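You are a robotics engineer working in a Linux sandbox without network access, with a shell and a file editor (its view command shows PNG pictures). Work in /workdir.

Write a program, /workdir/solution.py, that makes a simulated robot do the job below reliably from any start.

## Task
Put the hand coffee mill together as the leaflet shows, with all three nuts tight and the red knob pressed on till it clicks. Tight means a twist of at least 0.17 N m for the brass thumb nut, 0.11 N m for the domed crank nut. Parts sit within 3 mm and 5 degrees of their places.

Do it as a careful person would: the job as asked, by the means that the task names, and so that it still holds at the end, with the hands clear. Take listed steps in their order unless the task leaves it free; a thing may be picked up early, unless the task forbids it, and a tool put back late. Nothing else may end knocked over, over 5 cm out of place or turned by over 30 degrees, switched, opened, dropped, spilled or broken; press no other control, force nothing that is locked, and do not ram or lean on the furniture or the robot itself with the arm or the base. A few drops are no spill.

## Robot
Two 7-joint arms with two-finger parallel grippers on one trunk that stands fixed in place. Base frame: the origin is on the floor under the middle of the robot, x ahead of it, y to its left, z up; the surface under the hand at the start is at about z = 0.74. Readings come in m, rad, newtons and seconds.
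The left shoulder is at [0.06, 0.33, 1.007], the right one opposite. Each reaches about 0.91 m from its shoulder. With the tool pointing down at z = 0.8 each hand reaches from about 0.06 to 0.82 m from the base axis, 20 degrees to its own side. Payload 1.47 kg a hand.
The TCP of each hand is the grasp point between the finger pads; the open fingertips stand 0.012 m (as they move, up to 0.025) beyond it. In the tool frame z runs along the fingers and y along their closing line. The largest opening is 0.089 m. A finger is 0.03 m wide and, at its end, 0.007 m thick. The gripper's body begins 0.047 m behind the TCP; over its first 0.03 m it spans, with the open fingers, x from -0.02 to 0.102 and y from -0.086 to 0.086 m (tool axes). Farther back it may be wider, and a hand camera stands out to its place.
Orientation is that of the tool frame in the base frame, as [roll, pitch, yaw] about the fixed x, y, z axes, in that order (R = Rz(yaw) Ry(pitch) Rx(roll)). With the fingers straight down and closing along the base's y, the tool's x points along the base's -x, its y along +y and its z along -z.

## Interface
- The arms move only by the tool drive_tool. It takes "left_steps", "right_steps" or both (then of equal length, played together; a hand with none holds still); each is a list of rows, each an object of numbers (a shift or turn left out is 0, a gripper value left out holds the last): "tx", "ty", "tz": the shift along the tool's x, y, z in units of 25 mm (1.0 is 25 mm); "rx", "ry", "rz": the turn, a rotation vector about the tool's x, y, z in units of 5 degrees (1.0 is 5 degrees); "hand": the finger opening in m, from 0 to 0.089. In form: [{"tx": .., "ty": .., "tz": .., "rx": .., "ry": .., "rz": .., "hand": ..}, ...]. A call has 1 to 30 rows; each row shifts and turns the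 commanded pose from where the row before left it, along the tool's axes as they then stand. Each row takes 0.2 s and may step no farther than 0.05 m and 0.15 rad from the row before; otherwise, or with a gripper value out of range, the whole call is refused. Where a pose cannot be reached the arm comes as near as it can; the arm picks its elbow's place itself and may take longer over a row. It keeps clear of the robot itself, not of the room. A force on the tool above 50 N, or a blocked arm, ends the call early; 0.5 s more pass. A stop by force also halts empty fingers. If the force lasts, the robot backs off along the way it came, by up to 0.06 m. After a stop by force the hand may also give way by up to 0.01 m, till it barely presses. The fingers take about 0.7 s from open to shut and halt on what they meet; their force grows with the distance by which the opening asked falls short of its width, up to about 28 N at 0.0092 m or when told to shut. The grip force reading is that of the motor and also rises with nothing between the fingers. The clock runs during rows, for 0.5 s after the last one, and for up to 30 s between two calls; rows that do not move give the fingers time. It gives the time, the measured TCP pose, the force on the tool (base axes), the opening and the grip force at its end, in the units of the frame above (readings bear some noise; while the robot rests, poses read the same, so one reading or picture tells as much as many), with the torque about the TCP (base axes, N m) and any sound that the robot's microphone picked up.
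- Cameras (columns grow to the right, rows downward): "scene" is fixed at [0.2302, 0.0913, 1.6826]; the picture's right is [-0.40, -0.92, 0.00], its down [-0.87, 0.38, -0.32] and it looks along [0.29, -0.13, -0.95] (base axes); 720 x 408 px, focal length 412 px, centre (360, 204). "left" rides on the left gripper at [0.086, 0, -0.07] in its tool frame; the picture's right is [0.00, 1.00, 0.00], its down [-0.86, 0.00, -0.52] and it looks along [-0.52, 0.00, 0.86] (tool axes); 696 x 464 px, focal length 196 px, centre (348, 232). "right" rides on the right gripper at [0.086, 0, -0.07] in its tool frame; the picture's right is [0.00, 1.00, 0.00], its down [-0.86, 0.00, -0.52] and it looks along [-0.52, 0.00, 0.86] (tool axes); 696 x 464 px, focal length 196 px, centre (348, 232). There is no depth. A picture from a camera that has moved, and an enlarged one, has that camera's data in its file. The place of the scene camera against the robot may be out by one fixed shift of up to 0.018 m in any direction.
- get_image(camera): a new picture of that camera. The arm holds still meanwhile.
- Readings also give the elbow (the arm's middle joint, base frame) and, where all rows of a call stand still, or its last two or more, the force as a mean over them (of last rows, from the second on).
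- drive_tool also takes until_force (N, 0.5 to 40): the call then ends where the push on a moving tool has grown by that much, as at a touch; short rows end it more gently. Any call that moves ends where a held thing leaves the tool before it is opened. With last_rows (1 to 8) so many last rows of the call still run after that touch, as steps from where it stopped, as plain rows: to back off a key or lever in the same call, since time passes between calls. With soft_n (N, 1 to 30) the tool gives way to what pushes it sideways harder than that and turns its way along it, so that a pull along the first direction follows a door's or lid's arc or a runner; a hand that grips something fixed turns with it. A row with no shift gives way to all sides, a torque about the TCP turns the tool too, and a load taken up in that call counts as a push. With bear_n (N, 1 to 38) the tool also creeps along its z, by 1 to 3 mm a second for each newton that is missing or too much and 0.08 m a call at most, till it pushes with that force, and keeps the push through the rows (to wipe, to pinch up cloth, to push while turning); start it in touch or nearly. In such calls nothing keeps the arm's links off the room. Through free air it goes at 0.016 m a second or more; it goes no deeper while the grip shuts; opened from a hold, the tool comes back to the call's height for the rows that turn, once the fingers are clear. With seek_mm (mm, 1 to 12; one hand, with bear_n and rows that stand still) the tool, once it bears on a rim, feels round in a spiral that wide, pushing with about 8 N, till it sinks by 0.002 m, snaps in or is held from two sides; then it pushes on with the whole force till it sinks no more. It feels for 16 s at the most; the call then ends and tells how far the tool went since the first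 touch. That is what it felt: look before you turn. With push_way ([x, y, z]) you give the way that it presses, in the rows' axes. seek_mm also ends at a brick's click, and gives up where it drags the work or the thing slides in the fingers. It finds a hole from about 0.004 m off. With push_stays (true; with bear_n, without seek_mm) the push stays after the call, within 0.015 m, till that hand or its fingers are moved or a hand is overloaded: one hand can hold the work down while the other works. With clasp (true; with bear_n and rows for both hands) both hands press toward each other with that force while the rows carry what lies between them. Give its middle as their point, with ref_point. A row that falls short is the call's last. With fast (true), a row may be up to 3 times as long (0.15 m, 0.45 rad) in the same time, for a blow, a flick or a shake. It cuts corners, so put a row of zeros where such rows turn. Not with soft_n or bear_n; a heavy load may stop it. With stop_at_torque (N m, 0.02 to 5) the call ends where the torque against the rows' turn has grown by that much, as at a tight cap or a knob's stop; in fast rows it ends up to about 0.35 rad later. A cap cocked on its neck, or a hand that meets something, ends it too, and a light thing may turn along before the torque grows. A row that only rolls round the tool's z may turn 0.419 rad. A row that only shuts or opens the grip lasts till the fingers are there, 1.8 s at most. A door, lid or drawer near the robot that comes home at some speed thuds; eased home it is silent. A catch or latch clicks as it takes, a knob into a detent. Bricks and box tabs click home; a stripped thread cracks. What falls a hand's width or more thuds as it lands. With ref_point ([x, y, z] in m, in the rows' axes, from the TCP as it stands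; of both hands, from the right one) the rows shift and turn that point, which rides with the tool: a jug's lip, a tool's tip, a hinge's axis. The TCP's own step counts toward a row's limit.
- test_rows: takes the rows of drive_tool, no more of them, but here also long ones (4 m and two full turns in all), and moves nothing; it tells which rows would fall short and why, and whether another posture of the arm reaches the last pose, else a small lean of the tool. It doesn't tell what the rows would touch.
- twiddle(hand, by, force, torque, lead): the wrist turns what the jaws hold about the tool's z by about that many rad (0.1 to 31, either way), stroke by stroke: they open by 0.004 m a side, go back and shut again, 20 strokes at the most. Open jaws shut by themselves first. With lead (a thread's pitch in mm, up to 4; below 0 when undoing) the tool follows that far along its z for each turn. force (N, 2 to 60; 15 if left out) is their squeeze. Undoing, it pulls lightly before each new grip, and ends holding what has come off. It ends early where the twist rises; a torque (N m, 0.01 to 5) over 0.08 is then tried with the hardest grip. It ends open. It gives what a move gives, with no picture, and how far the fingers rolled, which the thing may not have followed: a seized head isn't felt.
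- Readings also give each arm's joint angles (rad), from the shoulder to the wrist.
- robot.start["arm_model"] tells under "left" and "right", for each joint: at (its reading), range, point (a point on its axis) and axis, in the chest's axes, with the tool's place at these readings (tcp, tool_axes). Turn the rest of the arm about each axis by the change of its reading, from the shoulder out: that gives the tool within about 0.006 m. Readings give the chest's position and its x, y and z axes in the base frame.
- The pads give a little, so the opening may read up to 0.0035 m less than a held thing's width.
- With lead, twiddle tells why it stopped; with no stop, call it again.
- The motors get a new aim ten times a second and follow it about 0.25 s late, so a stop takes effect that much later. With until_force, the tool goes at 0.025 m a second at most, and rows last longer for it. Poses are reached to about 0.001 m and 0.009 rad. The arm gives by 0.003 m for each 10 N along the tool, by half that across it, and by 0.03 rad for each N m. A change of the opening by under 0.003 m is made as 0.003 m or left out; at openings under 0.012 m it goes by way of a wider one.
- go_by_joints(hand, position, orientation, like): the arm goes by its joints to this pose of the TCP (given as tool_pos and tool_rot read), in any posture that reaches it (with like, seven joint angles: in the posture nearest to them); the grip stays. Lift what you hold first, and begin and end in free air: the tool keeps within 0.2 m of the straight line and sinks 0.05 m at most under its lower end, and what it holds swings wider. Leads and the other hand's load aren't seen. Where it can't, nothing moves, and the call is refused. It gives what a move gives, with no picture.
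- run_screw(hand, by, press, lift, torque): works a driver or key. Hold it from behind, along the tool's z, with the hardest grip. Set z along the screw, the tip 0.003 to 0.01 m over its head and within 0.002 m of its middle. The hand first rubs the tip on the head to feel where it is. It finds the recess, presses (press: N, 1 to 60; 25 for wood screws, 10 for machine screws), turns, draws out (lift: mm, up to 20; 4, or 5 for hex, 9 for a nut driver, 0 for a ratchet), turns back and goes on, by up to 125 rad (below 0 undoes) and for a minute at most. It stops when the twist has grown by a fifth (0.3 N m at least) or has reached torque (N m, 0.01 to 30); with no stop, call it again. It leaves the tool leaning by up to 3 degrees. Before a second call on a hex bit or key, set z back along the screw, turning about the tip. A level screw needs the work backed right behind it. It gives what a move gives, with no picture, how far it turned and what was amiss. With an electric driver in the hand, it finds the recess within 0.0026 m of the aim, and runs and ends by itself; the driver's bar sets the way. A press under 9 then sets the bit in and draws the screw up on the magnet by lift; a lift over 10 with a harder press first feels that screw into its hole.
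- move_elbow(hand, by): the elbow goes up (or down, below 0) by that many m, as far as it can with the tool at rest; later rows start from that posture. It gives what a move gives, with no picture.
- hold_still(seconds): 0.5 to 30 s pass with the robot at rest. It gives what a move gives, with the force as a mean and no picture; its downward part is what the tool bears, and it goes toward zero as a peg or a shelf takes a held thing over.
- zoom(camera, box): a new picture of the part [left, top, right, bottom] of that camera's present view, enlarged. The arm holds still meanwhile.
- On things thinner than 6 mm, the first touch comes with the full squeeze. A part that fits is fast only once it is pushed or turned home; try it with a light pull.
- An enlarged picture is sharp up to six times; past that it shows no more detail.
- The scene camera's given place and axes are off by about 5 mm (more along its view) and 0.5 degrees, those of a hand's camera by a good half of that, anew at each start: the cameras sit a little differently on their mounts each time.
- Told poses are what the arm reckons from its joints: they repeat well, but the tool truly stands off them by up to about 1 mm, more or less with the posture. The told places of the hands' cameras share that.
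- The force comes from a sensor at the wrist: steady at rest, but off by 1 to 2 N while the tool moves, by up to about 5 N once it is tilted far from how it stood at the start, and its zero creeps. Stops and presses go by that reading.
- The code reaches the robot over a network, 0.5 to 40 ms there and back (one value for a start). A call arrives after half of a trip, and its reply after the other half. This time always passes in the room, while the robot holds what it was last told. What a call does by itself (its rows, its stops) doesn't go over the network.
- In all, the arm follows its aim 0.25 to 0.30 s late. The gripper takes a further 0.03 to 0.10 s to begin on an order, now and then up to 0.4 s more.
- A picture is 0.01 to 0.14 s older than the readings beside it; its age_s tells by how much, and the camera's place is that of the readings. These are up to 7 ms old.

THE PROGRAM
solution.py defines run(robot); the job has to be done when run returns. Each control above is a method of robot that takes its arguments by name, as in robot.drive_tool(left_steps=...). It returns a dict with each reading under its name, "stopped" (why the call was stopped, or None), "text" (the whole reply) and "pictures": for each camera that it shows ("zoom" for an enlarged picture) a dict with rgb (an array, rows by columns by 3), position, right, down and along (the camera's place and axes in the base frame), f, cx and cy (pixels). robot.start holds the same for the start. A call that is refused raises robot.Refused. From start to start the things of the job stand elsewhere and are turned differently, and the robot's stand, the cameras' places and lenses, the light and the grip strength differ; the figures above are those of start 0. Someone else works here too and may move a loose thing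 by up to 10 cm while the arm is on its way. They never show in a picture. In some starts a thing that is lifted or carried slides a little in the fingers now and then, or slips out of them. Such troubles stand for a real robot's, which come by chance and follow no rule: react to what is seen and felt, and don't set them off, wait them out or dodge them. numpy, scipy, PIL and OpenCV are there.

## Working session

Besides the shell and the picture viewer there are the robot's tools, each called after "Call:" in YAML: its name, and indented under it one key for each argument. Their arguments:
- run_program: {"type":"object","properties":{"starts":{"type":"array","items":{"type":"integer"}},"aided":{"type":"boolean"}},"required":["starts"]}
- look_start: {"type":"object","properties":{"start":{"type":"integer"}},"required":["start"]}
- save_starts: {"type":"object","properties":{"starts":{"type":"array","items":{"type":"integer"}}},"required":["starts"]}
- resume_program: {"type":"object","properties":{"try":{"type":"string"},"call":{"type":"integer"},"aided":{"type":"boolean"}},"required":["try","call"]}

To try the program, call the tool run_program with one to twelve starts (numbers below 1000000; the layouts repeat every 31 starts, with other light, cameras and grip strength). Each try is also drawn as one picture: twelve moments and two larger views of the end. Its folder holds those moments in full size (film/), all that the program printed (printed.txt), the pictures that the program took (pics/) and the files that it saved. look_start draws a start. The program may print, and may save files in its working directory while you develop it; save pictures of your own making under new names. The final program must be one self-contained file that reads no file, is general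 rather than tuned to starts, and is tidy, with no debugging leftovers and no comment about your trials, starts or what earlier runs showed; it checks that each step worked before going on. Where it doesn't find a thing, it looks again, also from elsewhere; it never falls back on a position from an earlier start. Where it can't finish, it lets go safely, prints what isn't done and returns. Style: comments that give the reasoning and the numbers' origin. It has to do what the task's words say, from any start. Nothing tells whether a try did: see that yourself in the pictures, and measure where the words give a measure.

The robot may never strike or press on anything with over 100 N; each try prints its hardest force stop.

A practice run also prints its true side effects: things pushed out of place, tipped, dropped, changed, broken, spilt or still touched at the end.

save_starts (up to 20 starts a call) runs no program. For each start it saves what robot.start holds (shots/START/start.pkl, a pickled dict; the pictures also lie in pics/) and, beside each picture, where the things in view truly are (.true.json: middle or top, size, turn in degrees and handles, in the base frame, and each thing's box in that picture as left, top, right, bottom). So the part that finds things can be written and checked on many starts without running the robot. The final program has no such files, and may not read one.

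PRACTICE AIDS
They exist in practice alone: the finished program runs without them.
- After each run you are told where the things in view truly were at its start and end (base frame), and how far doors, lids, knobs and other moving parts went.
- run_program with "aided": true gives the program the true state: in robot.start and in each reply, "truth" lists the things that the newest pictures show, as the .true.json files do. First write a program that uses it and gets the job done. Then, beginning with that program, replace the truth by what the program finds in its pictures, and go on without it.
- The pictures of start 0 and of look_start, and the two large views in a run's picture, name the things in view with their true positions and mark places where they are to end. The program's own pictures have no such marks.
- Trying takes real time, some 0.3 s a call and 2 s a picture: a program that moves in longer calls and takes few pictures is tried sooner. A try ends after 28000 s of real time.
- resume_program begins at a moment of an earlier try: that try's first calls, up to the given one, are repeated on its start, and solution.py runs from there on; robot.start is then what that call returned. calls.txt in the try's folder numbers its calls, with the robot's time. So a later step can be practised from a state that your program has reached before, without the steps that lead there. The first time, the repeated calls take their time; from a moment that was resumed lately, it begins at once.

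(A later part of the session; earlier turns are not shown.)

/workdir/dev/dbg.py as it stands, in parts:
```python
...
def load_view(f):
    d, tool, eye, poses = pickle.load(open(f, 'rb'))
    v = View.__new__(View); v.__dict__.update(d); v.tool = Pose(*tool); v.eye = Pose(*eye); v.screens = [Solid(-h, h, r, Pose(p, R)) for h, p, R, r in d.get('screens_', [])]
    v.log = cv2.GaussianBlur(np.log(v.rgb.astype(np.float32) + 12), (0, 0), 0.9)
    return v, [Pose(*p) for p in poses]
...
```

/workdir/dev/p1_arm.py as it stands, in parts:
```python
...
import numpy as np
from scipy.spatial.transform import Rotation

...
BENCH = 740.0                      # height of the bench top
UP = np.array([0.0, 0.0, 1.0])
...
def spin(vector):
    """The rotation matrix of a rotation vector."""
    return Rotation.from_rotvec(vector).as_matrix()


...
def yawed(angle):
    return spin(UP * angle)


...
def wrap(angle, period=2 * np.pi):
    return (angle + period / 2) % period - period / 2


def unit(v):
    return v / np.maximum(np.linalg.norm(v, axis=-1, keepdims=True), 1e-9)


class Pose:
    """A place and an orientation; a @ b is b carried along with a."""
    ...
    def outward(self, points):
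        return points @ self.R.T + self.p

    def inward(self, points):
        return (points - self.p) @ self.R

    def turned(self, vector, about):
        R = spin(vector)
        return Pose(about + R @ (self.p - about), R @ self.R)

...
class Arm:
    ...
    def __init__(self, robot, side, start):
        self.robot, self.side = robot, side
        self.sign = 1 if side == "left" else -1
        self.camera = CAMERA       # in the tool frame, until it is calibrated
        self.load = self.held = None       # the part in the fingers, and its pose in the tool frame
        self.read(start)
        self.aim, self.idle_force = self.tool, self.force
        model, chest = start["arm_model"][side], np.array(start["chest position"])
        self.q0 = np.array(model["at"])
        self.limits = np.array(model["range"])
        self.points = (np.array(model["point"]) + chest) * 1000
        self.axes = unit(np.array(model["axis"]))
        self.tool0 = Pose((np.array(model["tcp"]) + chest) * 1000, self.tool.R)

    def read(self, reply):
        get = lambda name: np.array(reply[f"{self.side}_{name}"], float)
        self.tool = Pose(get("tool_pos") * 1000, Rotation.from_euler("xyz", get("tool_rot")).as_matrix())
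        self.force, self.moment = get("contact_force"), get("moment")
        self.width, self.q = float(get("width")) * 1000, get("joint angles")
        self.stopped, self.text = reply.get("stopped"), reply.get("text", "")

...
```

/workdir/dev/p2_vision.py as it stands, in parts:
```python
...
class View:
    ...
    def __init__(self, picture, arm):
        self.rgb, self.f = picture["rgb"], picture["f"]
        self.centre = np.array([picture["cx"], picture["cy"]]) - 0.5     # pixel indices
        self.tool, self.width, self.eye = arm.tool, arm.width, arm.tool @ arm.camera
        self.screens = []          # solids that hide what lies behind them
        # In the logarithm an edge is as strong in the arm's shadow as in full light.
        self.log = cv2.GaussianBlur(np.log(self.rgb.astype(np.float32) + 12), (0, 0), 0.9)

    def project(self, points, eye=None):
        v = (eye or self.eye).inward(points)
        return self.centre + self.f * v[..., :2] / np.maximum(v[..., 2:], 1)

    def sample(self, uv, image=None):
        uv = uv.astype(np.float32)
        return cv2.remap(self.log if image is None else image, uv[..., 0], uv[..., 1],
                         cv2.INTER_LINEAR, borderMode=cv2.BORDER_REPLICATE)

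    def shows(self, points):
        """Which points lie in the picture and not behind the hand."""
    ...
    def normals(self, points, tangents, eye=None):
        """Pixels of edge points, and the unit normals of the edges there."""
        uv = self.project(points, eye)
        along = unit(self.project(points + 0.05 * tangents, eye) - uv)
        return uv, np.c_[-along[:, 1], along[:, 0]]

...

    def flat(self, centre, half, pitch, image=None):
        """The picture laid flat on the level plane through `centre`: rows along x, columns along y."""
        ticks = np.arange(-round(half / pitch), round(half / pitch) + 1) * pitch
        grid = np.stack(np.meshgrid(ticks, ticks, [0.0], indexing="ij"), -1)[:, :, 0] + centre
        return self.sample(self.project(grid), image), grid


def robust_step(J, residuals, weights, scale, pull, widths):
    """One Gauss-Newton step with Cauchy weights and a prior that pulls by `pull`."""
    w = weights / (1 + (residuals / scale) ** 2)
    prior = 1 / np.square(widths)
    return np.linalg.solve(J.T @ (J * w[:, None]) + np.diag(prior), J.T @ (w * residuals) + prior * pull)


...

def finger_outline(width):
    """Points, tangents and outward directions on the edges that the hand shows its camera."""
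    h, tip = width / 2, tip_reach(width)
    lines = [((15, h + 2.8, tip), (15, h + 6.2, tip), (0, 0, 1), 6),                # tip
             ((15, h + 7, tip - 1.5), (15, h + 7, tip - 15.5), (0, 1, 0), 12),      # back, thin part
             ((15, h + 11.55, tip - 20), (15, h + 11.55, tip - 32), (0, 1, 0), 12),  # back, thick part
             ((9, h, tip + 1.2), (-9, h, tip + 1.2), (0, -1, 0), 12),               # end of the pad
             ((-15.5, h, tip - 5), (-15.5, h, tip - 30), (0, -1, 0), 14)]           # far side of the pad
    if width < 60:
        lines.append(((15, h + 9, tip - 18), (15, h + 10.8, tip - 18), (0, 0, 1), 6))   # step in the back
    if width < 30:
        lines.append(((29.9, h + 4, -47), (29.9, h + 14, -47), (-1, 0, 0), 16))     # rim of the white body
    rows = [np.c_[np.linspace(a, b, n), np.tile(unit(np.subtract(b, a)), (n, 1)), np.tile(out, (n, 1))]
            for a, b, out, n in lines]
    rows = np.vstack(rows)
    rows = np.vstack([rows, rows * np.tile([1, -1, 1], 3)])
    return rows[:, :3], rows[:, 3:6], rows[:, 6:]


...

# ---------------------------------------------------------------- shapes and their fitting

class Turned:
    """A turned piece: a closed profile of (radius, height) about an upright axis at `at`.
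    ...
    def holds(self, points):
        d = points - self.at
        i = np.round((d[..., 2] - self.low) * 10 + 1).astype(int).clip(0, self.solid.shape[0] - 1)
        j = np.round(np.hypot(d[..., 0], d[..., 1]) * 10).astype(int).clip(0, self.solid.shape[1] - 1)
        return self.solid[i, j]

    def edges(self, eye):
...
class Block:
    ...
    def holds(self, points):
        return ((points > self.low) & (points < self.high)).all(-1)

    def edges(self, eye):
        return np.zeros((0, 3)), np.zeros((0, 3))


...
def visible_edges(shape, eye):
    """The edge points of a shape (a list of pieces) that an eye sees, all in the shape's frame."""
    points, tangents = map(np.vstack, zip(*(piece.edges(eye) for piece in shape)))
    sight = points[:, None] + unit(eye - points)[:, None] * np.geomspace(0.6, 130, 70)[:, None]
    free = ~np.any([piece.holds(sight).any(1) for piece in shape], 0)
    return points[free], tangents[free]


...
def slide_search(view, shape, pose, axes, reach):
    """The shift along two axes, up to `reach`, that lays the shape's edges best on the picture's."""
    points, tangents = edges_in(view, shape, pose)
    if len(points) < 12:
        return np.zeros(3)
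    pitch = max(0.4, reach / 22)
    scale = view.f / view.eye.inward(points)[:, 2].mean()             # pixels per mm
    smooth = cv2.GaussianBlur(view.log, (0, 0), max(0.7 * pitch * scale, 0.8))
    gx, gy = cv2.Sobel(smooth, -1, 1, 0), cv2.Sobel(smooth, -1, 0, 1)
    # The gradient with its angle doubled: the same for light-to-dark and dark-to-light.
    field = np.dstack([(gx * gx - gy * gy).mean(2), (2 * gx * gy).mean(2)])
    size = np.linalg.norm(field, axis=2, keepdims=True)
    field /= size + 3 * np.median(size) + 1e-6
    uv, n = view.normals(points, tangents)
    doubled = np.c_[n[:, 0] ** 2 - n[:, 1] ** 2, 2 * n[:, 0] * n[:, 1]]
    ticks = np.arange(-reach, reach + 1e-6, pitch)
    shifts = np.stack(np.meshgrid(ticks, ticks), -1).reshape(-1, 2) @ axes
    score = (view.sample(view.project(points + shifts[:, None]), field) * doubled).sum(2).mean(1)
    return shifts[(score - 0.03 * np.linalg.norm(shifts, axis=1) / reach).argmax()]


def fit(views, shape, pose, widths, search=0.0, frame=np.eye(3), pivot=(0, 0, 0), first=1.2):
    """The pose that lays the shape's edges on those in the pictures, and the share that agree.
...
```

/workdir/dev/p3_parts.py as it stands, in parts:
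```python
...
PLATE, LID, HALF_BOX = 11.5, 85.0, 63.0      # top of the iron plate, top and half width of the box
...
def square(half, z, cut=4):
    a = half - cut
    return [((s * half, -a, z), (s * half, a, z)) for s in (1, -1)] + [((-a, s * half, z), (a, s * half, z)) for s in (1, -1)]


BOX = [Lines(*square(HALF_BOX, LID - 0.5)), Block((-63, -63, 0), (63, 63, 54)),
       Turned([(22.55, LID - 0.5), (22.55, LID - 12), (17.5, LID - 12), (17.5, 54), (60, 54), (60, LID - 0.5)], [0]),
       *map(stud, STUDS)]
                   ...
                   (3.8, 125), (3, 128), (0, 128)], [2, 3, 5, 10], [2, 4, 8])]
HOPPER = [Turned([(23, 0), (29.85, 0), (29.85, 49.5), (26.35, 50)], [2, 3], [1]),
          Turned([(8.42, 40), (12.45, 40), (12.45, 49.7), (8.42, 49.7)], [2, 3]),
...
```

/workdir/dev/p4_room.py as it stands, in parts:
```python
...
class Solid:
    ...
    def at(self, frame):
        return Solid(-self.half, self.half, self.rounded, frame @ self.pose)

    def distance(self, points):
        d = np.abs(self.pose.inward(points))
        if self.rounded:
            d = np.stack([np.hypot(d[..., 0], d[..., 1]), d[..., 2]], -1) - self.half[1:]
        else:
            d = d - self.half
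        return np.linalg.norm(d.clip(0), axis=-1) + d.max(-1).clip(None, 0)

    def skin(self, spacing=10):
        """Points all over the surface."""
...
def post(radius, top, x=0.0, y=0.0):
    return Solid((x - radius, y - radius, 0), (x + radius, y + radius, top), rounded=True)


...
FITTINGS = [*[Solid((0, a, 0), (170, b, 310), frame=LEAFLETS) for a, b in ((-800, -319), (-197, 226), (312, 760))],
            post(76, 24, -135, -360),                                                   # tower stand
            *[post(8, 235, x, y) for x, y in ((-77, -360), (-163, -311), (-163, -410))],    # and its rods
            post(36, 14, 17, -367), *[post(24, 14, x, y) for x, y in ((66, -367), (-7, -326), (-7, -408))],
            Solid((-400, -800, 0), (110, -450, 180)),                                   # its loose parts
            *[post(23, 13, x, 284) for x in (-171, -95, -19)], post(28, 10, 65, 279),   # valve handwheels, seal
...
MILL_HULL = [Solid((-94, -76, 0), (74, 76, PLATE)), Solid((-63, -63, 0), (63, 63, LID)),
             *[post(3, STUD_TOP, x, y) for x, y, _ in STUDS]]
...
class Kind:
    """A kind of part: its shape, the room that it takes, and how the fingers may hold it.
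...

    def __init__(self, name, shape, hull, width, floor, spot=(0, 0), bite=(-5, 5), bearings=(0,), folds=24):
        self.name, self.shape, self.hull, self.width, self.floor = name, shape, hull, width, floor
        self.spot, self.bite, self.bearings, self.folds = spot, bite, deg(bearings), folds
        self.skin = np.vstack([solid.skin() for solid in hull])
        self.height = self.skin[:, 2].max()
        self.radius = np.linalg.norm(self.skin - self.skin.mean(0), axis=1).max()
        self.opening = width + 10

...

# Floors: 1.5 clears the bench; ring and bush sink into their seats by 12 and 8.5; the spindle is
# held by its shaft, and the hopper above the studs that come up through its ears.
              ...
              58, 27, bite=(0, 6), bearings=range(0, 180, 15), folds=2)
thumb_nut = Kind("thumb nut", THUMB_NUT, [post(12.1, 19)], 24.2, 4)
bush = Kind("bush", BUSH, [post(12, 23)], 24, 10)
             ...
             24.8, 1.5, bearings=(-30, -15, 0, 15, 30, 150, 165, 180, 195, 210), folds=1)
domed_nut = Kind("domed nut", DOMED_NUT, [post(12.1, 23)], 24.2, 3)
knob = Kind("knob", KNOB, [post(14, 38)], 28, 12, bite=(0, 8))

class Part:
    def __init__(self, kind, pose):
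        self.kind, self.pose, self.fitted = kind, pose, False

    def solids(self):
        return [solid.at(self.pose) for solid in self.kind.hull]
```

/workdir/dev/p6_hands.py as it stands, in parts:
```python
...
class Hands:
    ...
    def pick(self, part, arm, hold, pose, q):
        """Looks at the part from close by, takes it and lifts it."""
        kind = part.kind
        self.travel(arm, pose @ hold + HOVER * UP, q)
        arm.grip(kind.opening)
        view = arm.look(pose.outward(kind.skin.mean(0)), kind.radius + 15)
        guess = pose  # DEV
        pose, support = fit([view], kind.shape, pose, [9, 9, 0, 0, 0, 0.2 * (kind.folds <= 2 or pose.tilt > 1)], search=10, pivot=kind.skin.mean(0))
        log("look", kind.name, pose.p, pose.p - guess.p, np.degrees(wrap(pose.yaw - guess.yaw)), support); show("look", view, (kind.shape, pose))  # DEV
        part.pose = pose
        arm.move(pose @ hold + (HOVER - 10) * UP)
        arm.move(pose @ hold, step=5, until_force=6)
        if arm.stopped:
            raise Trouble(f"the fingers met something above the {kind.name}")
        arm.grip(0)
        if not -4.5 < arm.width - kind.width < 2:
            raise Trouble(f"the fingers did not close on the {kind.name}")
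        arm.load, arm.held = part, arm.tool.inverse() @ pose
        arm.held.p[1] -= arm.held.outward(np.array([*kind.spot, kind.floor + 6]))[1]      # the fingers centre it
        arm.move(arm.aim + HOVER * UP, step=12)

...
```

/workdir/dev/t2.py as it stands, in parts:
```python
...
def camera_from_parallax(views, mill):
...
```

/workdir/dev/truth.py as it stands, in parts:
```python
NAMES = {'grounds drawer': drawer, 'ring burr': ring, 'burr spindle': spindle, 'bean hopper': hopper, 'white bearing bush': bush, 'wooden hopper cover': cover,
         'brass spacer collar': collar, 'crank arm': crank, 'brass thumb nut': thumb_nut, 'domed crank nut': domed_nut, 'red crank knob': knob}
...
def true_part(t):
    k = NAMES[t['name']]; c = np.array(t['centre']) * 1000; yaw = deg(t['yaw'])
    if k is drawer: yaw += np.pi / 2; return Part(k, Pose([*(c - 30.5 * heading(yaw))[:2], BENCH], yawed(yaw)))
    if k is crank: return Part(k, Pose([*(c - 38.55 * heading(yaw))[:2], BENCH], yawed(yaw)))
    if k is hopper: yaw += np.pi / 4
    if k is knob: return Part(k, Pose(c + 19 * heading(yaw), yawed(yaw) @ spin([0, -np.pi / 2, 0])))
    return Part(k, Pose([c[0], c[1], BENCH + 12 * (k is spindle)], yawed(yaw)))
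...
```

```bash
cd /workdir/dev; python3 - <<'EOF'
s=open('p2_vision.py').read()
# shared edge field
s=s.replace('''def robust_step(''','''def edge_field(image, blur, floor):
    """The gradient with its angle doubled, so that it is the same for light-to-dark and dark-to-light.

    Its length tends to 1 for slopes above `floor` (per pixel).
    """
    smooth, mean = cv2.GaussianBlur(image, (0, 0), blur), np.full((1, 3), 1 / 3)
    gx, gy = cv2.Sobel(smooth, -1, 1, 0, scale=1 / 8), cv2.Sobel(smooth, -1, 0, 1, scale=1 / 8)
    a, b = cv2.transform(gx * gx - gy * gy, mean), cv2.transform(2 * gx * gy, mean)
    size = cv2.magnitude(a, b) + floor ** 2
    return a / size, b / size


def robust_step(''',1)
a=s.index("    smooth = cv2.GaussianBlur(view.log, (0, 0), max(0.7"); b=s.index("    uv, n = view.normals(points, tangents)\n    doubled")
s=s[:a]+'''    blur = max(0.7 * pitch * scale, 0.8)
    field = np.dstack(edge_field(view.log, blur, 0.03 / blur))
'''+s[b:]
a=s.index("    def flat(self"); b=s.index("def edge_field")
s=s[:a]+'''    def tint(self, points):
        """The median colour at the points, as logarithms: red to green, green to blue, brightness."""
        colours = self.sample(self.project(points)[None])[0]
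        return np.median(np.c_[-np.diff(colours), colours.mean(1)], 0)


'''+s[b:]
open('p2_vision.py','w').write(s)

s=open('p3_parts.py').read()
s=s.replace('''HOPPER = [''','''REST = [Turned([(0, 0), (30, 0), (30, 12), (22, 12), (22, 26), (15, 26), (15, 12), (0, 12)], [2, 4, 5])]
HOPPER = [''',1)
open('p3_parts.py','w').write(s)

s=open('p4_room.py').read()
s=s.replace('''    def __init__(self, name, shape, hull, width, floor, spot=(0, 0), bite=(-5, 5), bearings=(0,), folds=24):
        self.name, self.shape, self.hull, self.width, self.floor = name, shape, hull, width, floor
''','''    def __init__(self, name, shape, tint, hull, width=0, floor=0, spot=(0, 0), bite=(-5, 5), bearings=(0,), folds=24):
        self.name, self.shape, self.tint, self.hull, self.width, self.floor = name, shape, tint, hull, width, floor
''')
s=s.replace('''        self.height = self.skin[:, 2].max()
        self.radius = np.linalg.norm(self.skin - self.skin.mean(0), axis=1).max()
''','''        low, high = self.skin.min(0), self.skin.max(0)
        self.middle = (low + high) / 2
        self.radius = np.linalg.norm(self.skin - self.middle, axis=1).max()
        points = np.random.default_rng(0).uniform(low, high, (5000, 3))
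        self.flesh = points[np.any([piece.holds(points) for piece in shape], 0)][:200]     # where its colour shows
''')
for n,t in (('DRAWER','WOOD'),('RING','STEEL'),('SPINDLE','STEEL'),('HOPPER','BLUE'),('THUMB_NUT','BRASS'),('BUSH','WHITE'),('COVER','WOOD'),('COLLAR','BRASS'),('CRANK','IRON'),('DOMED_NUT','BRASS'),('KNOB','RED')):
    s=s.replace(f'", {n}, [',f'", {n}, {t}, [')
s=s.replace('''# Floors: 1.5''','''# Tints are taken against the mill's wooden lid, which cancels the light's and the camera's cast.
WOOD, BRASS, RED, BLUE = (0, 0, 0), (-0.07, 0.6, 0), (0.72, -0.3, -0.1), (-0.7, -0.83, 0.1)
WHITE, STEEL, IRON = (-0.32, -0.32, 0.9), (-0.31, -0.25, 0.35), (-0.31, -0.35, -0.3)

# Floors: 1.5''')
s=s.replace('''

class Part:''','''rest = Kind("spindle's rest", REST, (-0.05, 0.1, 0.35), [post(30, 12), post(22, 26)])
box = Kind("box", BOX, WOOD, MILL_HULL, folds=1)


class Part:''')
s=s.replace("self.kind, self.pose, self.fitted = kind, pose, False\n","""self.kind, self.pose, self.fitted = kind, pose, False

    @property
    def middle(self):
        return self.pose.outward(self.kind.middle)
""")
open('p4_room.py','w').write(s)
s=open('p1_arm.py').read()
s=s.replace("""        self.load = self.held""","""        self.wood = None           # the tint that the mill's lid has in this camera
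        self.load = self.held""")
open('p1_arm.py','w').write(s)
s=open('p2_vision.py').read()
s=s.replace("self.tool, self.width, self.eye = arm.tool, arm.width, arm.tool @ arm.camera","self.tool, self.width, self.eye, self.wood = arm.tool, arm.width, arm.tool @ arm.camera, arm.wood")
s=s.replace('''def finger_outline(width):''','''def finger_outline(width):''')
s=s.replace('''# ---------------------------------------------------------------- shapes and their fitting''','''def camera_from_parallax(camera, tools, sights):
    """Refines a camera by where it saw the middle of the mill's lid from several tool poses.

    The fingers leave open a slide along the line of sight and a tilt about their tips.
    Gives the camera and the largest disagreement that remains.
    """
    tips = np.array([0, 0, 15.0])
    mount = lambda x: camera.turned(camera.R @ [x[0], x[1], 0], tips) + x[2] * unit(camera.p - tips)

    def errors(x):
        places = np.array([(tool @ mount(x)).outward(sight) for tool, sight in zip(tools, sights)])
        return np.r_[(places - places.mean(0))[:, :2].ravel(), (places[:, 2] - BENCH - LID) / 2]

    best = least_squares(errors, np.zeros(3), loss="soft_l1", f_scale=0.4)
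    return mount(best.x), np.abs(best.fun).max()


# ---------------------------------------------------------------- shapes and their fitting''')
open('p2_vision.py','w').write(s)
s=open('p1_arm.py').read()
s=s.replace("from scipy.spatial","from scipy.optimize import least_squares, linear_sum_assignment\nfrom scipy.spatial")
open('p1_arm.py','w').write(s)
EOF
cat > p5_find.py <<'EOF'


# ---------------------------------------------------------------- finding things on the bench

class Chart:
    """A picture taken from above, laid flat at any height, in which shapes are sought by their edges."""

    def __init__(self, view):
        self.view, self.fields = view, {}
        h, w = view.rgb.shape[:2]
        rays = np.c_[(np.array([[0, 0], [w, 0], [0, h], [w, h]]) - view.centre) / view.f, np.ones(4)] @ view.eye.R.T
        corners = view.eye.p + rays * (BENCH - view.eye.p[2]) / np.minimum(rays[:, 2:], -0.5)
        self.low, self.high = corners.min(0)[:2], corners.max(0)[:2]

    def field(self, z, pitch):
        """The edge field of the level plane at height z: columns along x, rows along y."""
        if (z, pitch) not in self.fields:
            view = self.view
            lens = np.array([[view.f, 0, view.centre[0]], [0, view.f, view.centre[1]], [0, 0, 1]])
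            warp = lens @ view.eye.R.T @ np.array([[pitch, 0, 0], [0, pitch, 0], [*self.low, z] - view.eye.p]).T
            flat = cv2.warpPerspective(view.log, warp, ((self.high - self.low) / pitch).astype(int),
                                       flags=cv2.INTER_LINEAR | cv2.WARP_INVERSE_MAP, borderMode=cv2.BORDER_REPLICATE)
            self.fields[z, pitch] = edge_field(flat, 0.7, 0.05)
        return self.fields[z, pitch]

    def matches(self, kind, stance, turns):
        """Scores and poses, best first, where the kind's edges match; `stance` is turned by up to `turns`."""
        points, tangents = visible_edges(kind.shape, stance.inward(stance.outward(kind.middle) + 400 * UP))
        stance = stance - stance.outward(kind.middle) * [1, 1, 0]
        points, tangents = stance.outward(points), tangents @ stance.R.T
        keep = np.flatnonzero(np.abs(tangents[:, 2]) < 0.7)
        keep = keep[::len(keep) // 80 + 1]
        points, slopes = points[keep], np.arctan2(tangents[keep, 1], tangents[keep, 0])
        pitch = 2.0 if kind.radius > 45 else 1.1
        radius = np.hypot(*points[:, :2].T).max() / pitch
        rim = int(radius) + 2
        w, h = ((self.high - self.low) / pitch).astype(int) - 2 * rim
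        best, best_yaw = np.zeros((2, h, w), np.float32)
        for yaw in np.arange(-turns, turns + 1e-6, 1.6 / radius):       # the outermost edge moves by 1.6 cells a step
            cells = np.round((points @ yawed(yaw).T)[:, :2] / pitch).astype(int) + rim
            score = np.zeros_like(best)
            for (i, j), z, angle in zip(cells, points[:, 2], 2 * (slopes + yaw) + np.pi):
                for channel, weight in zip(self.field(3 * round(z / 3), pitch), (np.cos(angle), np.sin(angle))):
                    cv2.scaleAdd(channel[j:j + h, i:i + w], weight / len(points), score, score)
            best_yaw[score > best] = yaw
            best = np.maximum(best, score)
        peaks = np.argwhere((best == cv2.dilate(best, np.ones((7, 7)))) & (best > 0.2))
        for j, i in sorted(peaks, key=lambda peak: -best[tuple(peak)]):
            yield best[j, i], Pose([*(self.low + (np.array([i, j]) + rim) * pitch), 0], yawed(best_yaw[j, i])) @ stance

    def sightings(self, kind, stance, free):
        """Scores (0 to 1) and poses of the likeliest places of a kind, among those that `free` allows.

        A place counts by its edge match, by its colour, and by how much of the shape fits there.
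        """
        turns = np.pi / kind.folds if kind.folds <= 2 else np.pi * (abs(stance.R[2, 2]) < 0.7)
        found = []
        for match, pose in self.matches(kind, stance, turns):
            middle = pose.outward(kind.middle)
            colour = likeness(self.view, kind, pose) if free(middle) else 0
            if colour > 0.3:
                tries = [pose, pose.turned(np.pi * UP, middle)] if turns > 3 else [pose]     # the ends may be swapped
                pose, support = max((fit([self.view], kind.shape, pose, [3, 3, 0, 0, 0, 0.1 * (turns > 0)], first=2.5,
                                         pivot=kind.middle) for pose in tries), key=lambda result: result[1])
                found.append((colour * np.sqrt(match * support), pose))
            if len(found) == 5 or found and match < 0.7 * found[0][0]:
                break
        return found


def likeness(view, kind, pose):
    """How well the colour at this pose suits the kind, from 0 to 1. Shadows make brightness a weak sign."""
    points = pose.outward(kind.flesh)
    seen = view.shows(points)
    if seen.mean() < 0.6:
        return 0.0
    return np.exp(-np.square((view.tint(points[seen]) - view.wood - kind.tint) / [0.25, 0.3, 1.1]).sum())


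def stance_of(kind):
    """How a kind is laid out: the knob on its side, all else as it is fitted."""
    return Pose([0, 0, BENCH + 14], spin([0, -np.pi / 2, 0])) if kind is knob else Pose([0, 0, BENCH])


def identify(views, kinds, free):
    """The poses of the wanted kinds (None where one is not seen), such that no place is used twice."""
    places, table = [], []
    for view in views:
        chart = Chart(view)
        for kind in dict.fromkeys(kinds):
            for score, pose in chart.sightings(kind, stance_of(kind), free):
                middle = pose.outward(kind.middle)[:2]
                k = next((k for k, place in enumerate(places) if np.linalg.norm(place - middle) < 15), len(places))
                if k == len(places):
                    places.append(middle)
                    table.append({})
                table[k][kind] = max(table[k].get(kind, (0, None)), (score, pose), key=lambda entry: entry[0])
    scores = np.array([[row.get(kind, (0,))[0] for row in table] for kind in kinds]).reshape(len(kinds), -1)
    poses = [None] * len(kinds)
    for i, k in zip(*linear_sum_assignment(-scores)):
        if scores[i, k] > 0.33:
            poses[i] = table[k][kinds[i]][1]
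    identify.last = scores, places  # DEV
    return poses
EOF
sed -i 's/kind.skin.mean(0)/kind.middle/g' p6_hands.py
cat > t3.py <<'EOF'
from off import *
CAMS=pickle.load(open('/workdir/dev/cams37.pkl','rb'))
g=np.mgrid[-55:56:6,-55:56:6,85:86].reshape(3,-1).T; g=g[np.hypot(g[:,0],g[:,1])>28]
def get(s):
    d=f'/workdir/runs/037_start{s}/'
    T,mill,cams=pickle.load(open(d+'truth.pkl','rb')); mill=Pose(mill)
    T=list({(t['name'],tuple(t['centre'])):t for t in T if t['name'] in NAMES}.values())
    V=[]; fs=sorted(glob.glob(d+'ov/*par.pkl'))
    for f in sorted(glob.glob(d+'ov/*survey.pkl')):
        v=load_view(f)[0]; side='right' if len(V)<2 else 'left'; v.eye=v.tool@Pose(*CAMS[s,side][:2]); v.wood=load_view(fs[4*(len(V)>1)])[0].tint(mill.outward(g)); V.append(v)
    return V,[true_part(t) for t in T],mill
kinds=[drawer,ring,rest,hopper,thumb_nut,thumb_nut,bush,cover,collar,crank,domed_nut,knob]
if __name__=='__main__':
  for s in range(31,39):
    V,P,mill=get(s); t0=time.time()
    solids=[x.at(mill) for x in FITTINGS+MILL_HULL]
    def free(p):
        r=mill.inward(p)
        return -430<r[0]<230 and -330<r[1]<320 and min(x.distance(p*[1,1,0]+(BENCH+5)*UP) for x in solids)>6
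    poses=identify(V,kinds,free); S,places=identify.last
    out=[]
    for i,(k,p) in enumerate(zip(kinds,poses)):
        if p is None: out.append(f'{k.name[:5]} NONE {S[i].max():.2f}'); continue
        t=min([q for q in P if q.kind is (spindle if k is rest else k)],key=lambda q:np.linalg.norm(q.pose.p-p.p)); d=np.linalg.norm((t.pose.p-p.p)[:2])
        dy=0 if k.folds>2 else wrap(p.yaw-t.pose.yaw,2*np.pi/k.folds)
        if k is knob: dy=np.arccos(np.clip(p.R[:,2]@t.pose.R[:,2],-1,1))
        j=np.linalg.norm(np.array(places)-p.outward(k.middle)[:2],axis=1).argmin(); o=np.sort(np.delete(S[i],j))
        out.append(f'{k.name[:5]} {S[i,j]:.2f}/{o[-1-(k is thumb_nut)]:.2f}'+(f' BAD{d:.0f},{np.degrees(dy):.0f}' if d>3.5 or abs(dy)>.12 else ''))
    print(s,f'{time.time()-t0:.0f}s',' | '.join(out))
    if s==31: print([V[0].tint(p.pose.outward(rest.flesh-[0,0,12]))-V[0].wood for p in P if p.kind is spindle])
EOF
python3 t3.py
```

```text
31 17s drawe 0.64/0.37 | ring  0.39/0.34 | spind NONE 0.32 | hoppe 0.62/0.00 | thumb 0.67/0.51 | thumb 0.65/0.51 | bush 0.85/0.26 | cover 0.81/0.24 | colla 0.67/0.24 | crank 0.51/0.35 | domed 0.58/0.60 | knob 0.50/0.00
[array([-0.12, -0.05,  0.49], dtype=float32)]
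32 17s drawe 0.60/0.22 | ring  0.58/0.29 | spind 0.00/0.37 | hoppe 0.75/0.00 | thumb 0.71/0.54 | thumb 0.69/0.54 | bush 0.75/0.41 | cover 0.78/0.31 | colla 0.67/0.16 | crank 0.63/0.30 | domed 0.70/0.55 | knob 0.49/0.00
33 17s drawe 0.63/0.46 | ring  0.65/0.26 | spind 0.37/0.30 | hoppe 0.79/0.00 | thumb 0.74/0.54 | thumb 0.71/0.54 | bush 0.00/0.86 | cover 0.79/0.35 | colla 0.69/0.35 | crank 0.49/0.27 | domed 0.58/0.62 | knob 0.62/0.00
34 16s drawe 0.69/0.46 | ring  0.71/0.34 | spind 0.42/0.30 | hoppe 0.73/0.00 | thumb 0.74/0.66 | thumb 0.66/0.72 | bush 0.82/0.25 | cover 0.79/0.35 | colla 0.80/0.42 | crank 0.48/0.33 BAD5,-0 | domed 0.76/0.66 | knob 0.64/0.00
35 17s drawe 0.71/0.44 | ring  0.54/0.25 | spind 0.38/0.24 | hoppe 0.76/0.00 | thumb 0.74/0.56 | thumb 0.58/0.56 | bush 0.86/0.31 | cover 0.78/0.29 | colla 0.66/0.26 | crank 0.55/0.30 | domed 0.58/0.58 | knob 0.50/0.00
36 15s drawe 0.76/0.46 | ring  0.47/0.30 | spind 0.37/0.35 BAD4,0 | hoppe 0.73/0.00 | thumb 0.81/0.51 | thumb 0.68/0.51 | bush 0.89/0.26 | cover 0.83/0.32 | colla 0.60/0.29 | crank 0.63/0.42 | domed 0.53/0.61 | knob 0.61/0.00
37 15s drawe 0.67/0.24 | ring  0.57/0.27 | spind 0.41/0.28 | hoppe 0.80/0.00 | thumb 0.76/0.56 | thumb 0.78/0.56 | bush 0.82/0.28 | cover 0.77/0.34 | colla 0.64/0.20 | crank 0.63/0.40 | domed 0.60/0.63 | knob 0.55/0.00
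38 15s drawe 0.67/0.44 | ring  0.59/0.29 | spind 0.40/0.29 | hoppe 0.78/0.00 | thumb 0.75/0.51 | thumb 0.75/0.51 | bush 0.00/0.77 | cover 0.76/0.30 | colla 0.70/0.25 | crank 0.63/0.22 | domed 0.59/0.61 | knob 0.44/0.24
```

```bash
cd /workdir; ls; ls dev runs | head -120; wc -l dev/*.py; cat dev/build.sh
```

```text
__pycache__
dev
pics
runs
shots
solution.py
start0
dev:
base.py
build.sh
cal.py
cal2.py
cal3.py
cams37.pkl
camtruth.pkl
dbg.py
e1.py
e2.py
e3.py
e4.py
e5.py
fing.pkl
fing.py
fing2.py
lay.py
m1.py
m2.py
m3.py
meas.py
mont.py
off.py
p1_arm.py
p2_vision.py
p3_parts.py
p4_room.py
p5_find.py
p6_hands.py
t1.py
t2.py
t3.py
t4.py
t5.py
truth.py
x0.py
x1.py
x2.py
x3.py
x4.py

runs:
002_start0
003_start0
004_start0
004_start4
005_start0
006_start31
006_start33
006_start34
007_start0
008_start0
009_start0
010_start0
011_start0
012_start0
013_start0
014_start0
015_start0
016_start0
017_start0
018_start0
019_start0
020_start0
021_start0
022_start0
023_start0
023_start1
023_start2
024_start0
025_start0
026_start0
027_start0
028_start0
029_start0
030_start0
031_start0
032_start0
033_start0
034_start0
035_start0
036_start0
037_start31
037_start32
037_start33
037_start34
037_start35
037_start36
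037_start37
037_start38
    90 dev/base.py
    58 dev/cal.py
    40 dev/cal2.py
    25 dev/cal3.py
    44 dev/dbg.py
    27 dev/e1.py
    19 dev/e2.py
    30 dev/e3.py
    11 dev/e4.py
    33 dev/e5.py
    97 dev/fing.py
    20 dev/fing2.py
    24 dev/lay.py
    15 dev/m1.py
    17 dev/m2.py
    18 dev/m3.py
    44 dev/meas.py
    12 dev/mont.py
    41 dev/off.py
   242 dev/p1_arm.py
   322 dev/p2_vision.py
    53 dev/p3_parts.py
   179 dev/p4_room.py
   104 dev/p5_find.py
   159 dev/p6_hands.py
    19 dev/t1.py
    26 dev/t2.py
    30 dev/t3.py
     6 dev/t4.py
    23 dev/t5.py
    33 dev/truth.py
     8 dev/x0.py
    61 dev/x1.py
    22 dev/x2.py
    30 dev/x3.py
    17 dev/x4.py
  1999 total
#!/bin/bash
# build.sh tail.py : development build
cd /workdir/dev
cat p[1-9]_*.py dbg.py truth.py "$@" > ../solution.py && python3 -m py_compile ../solution.py && wc -l ../solution.py
```

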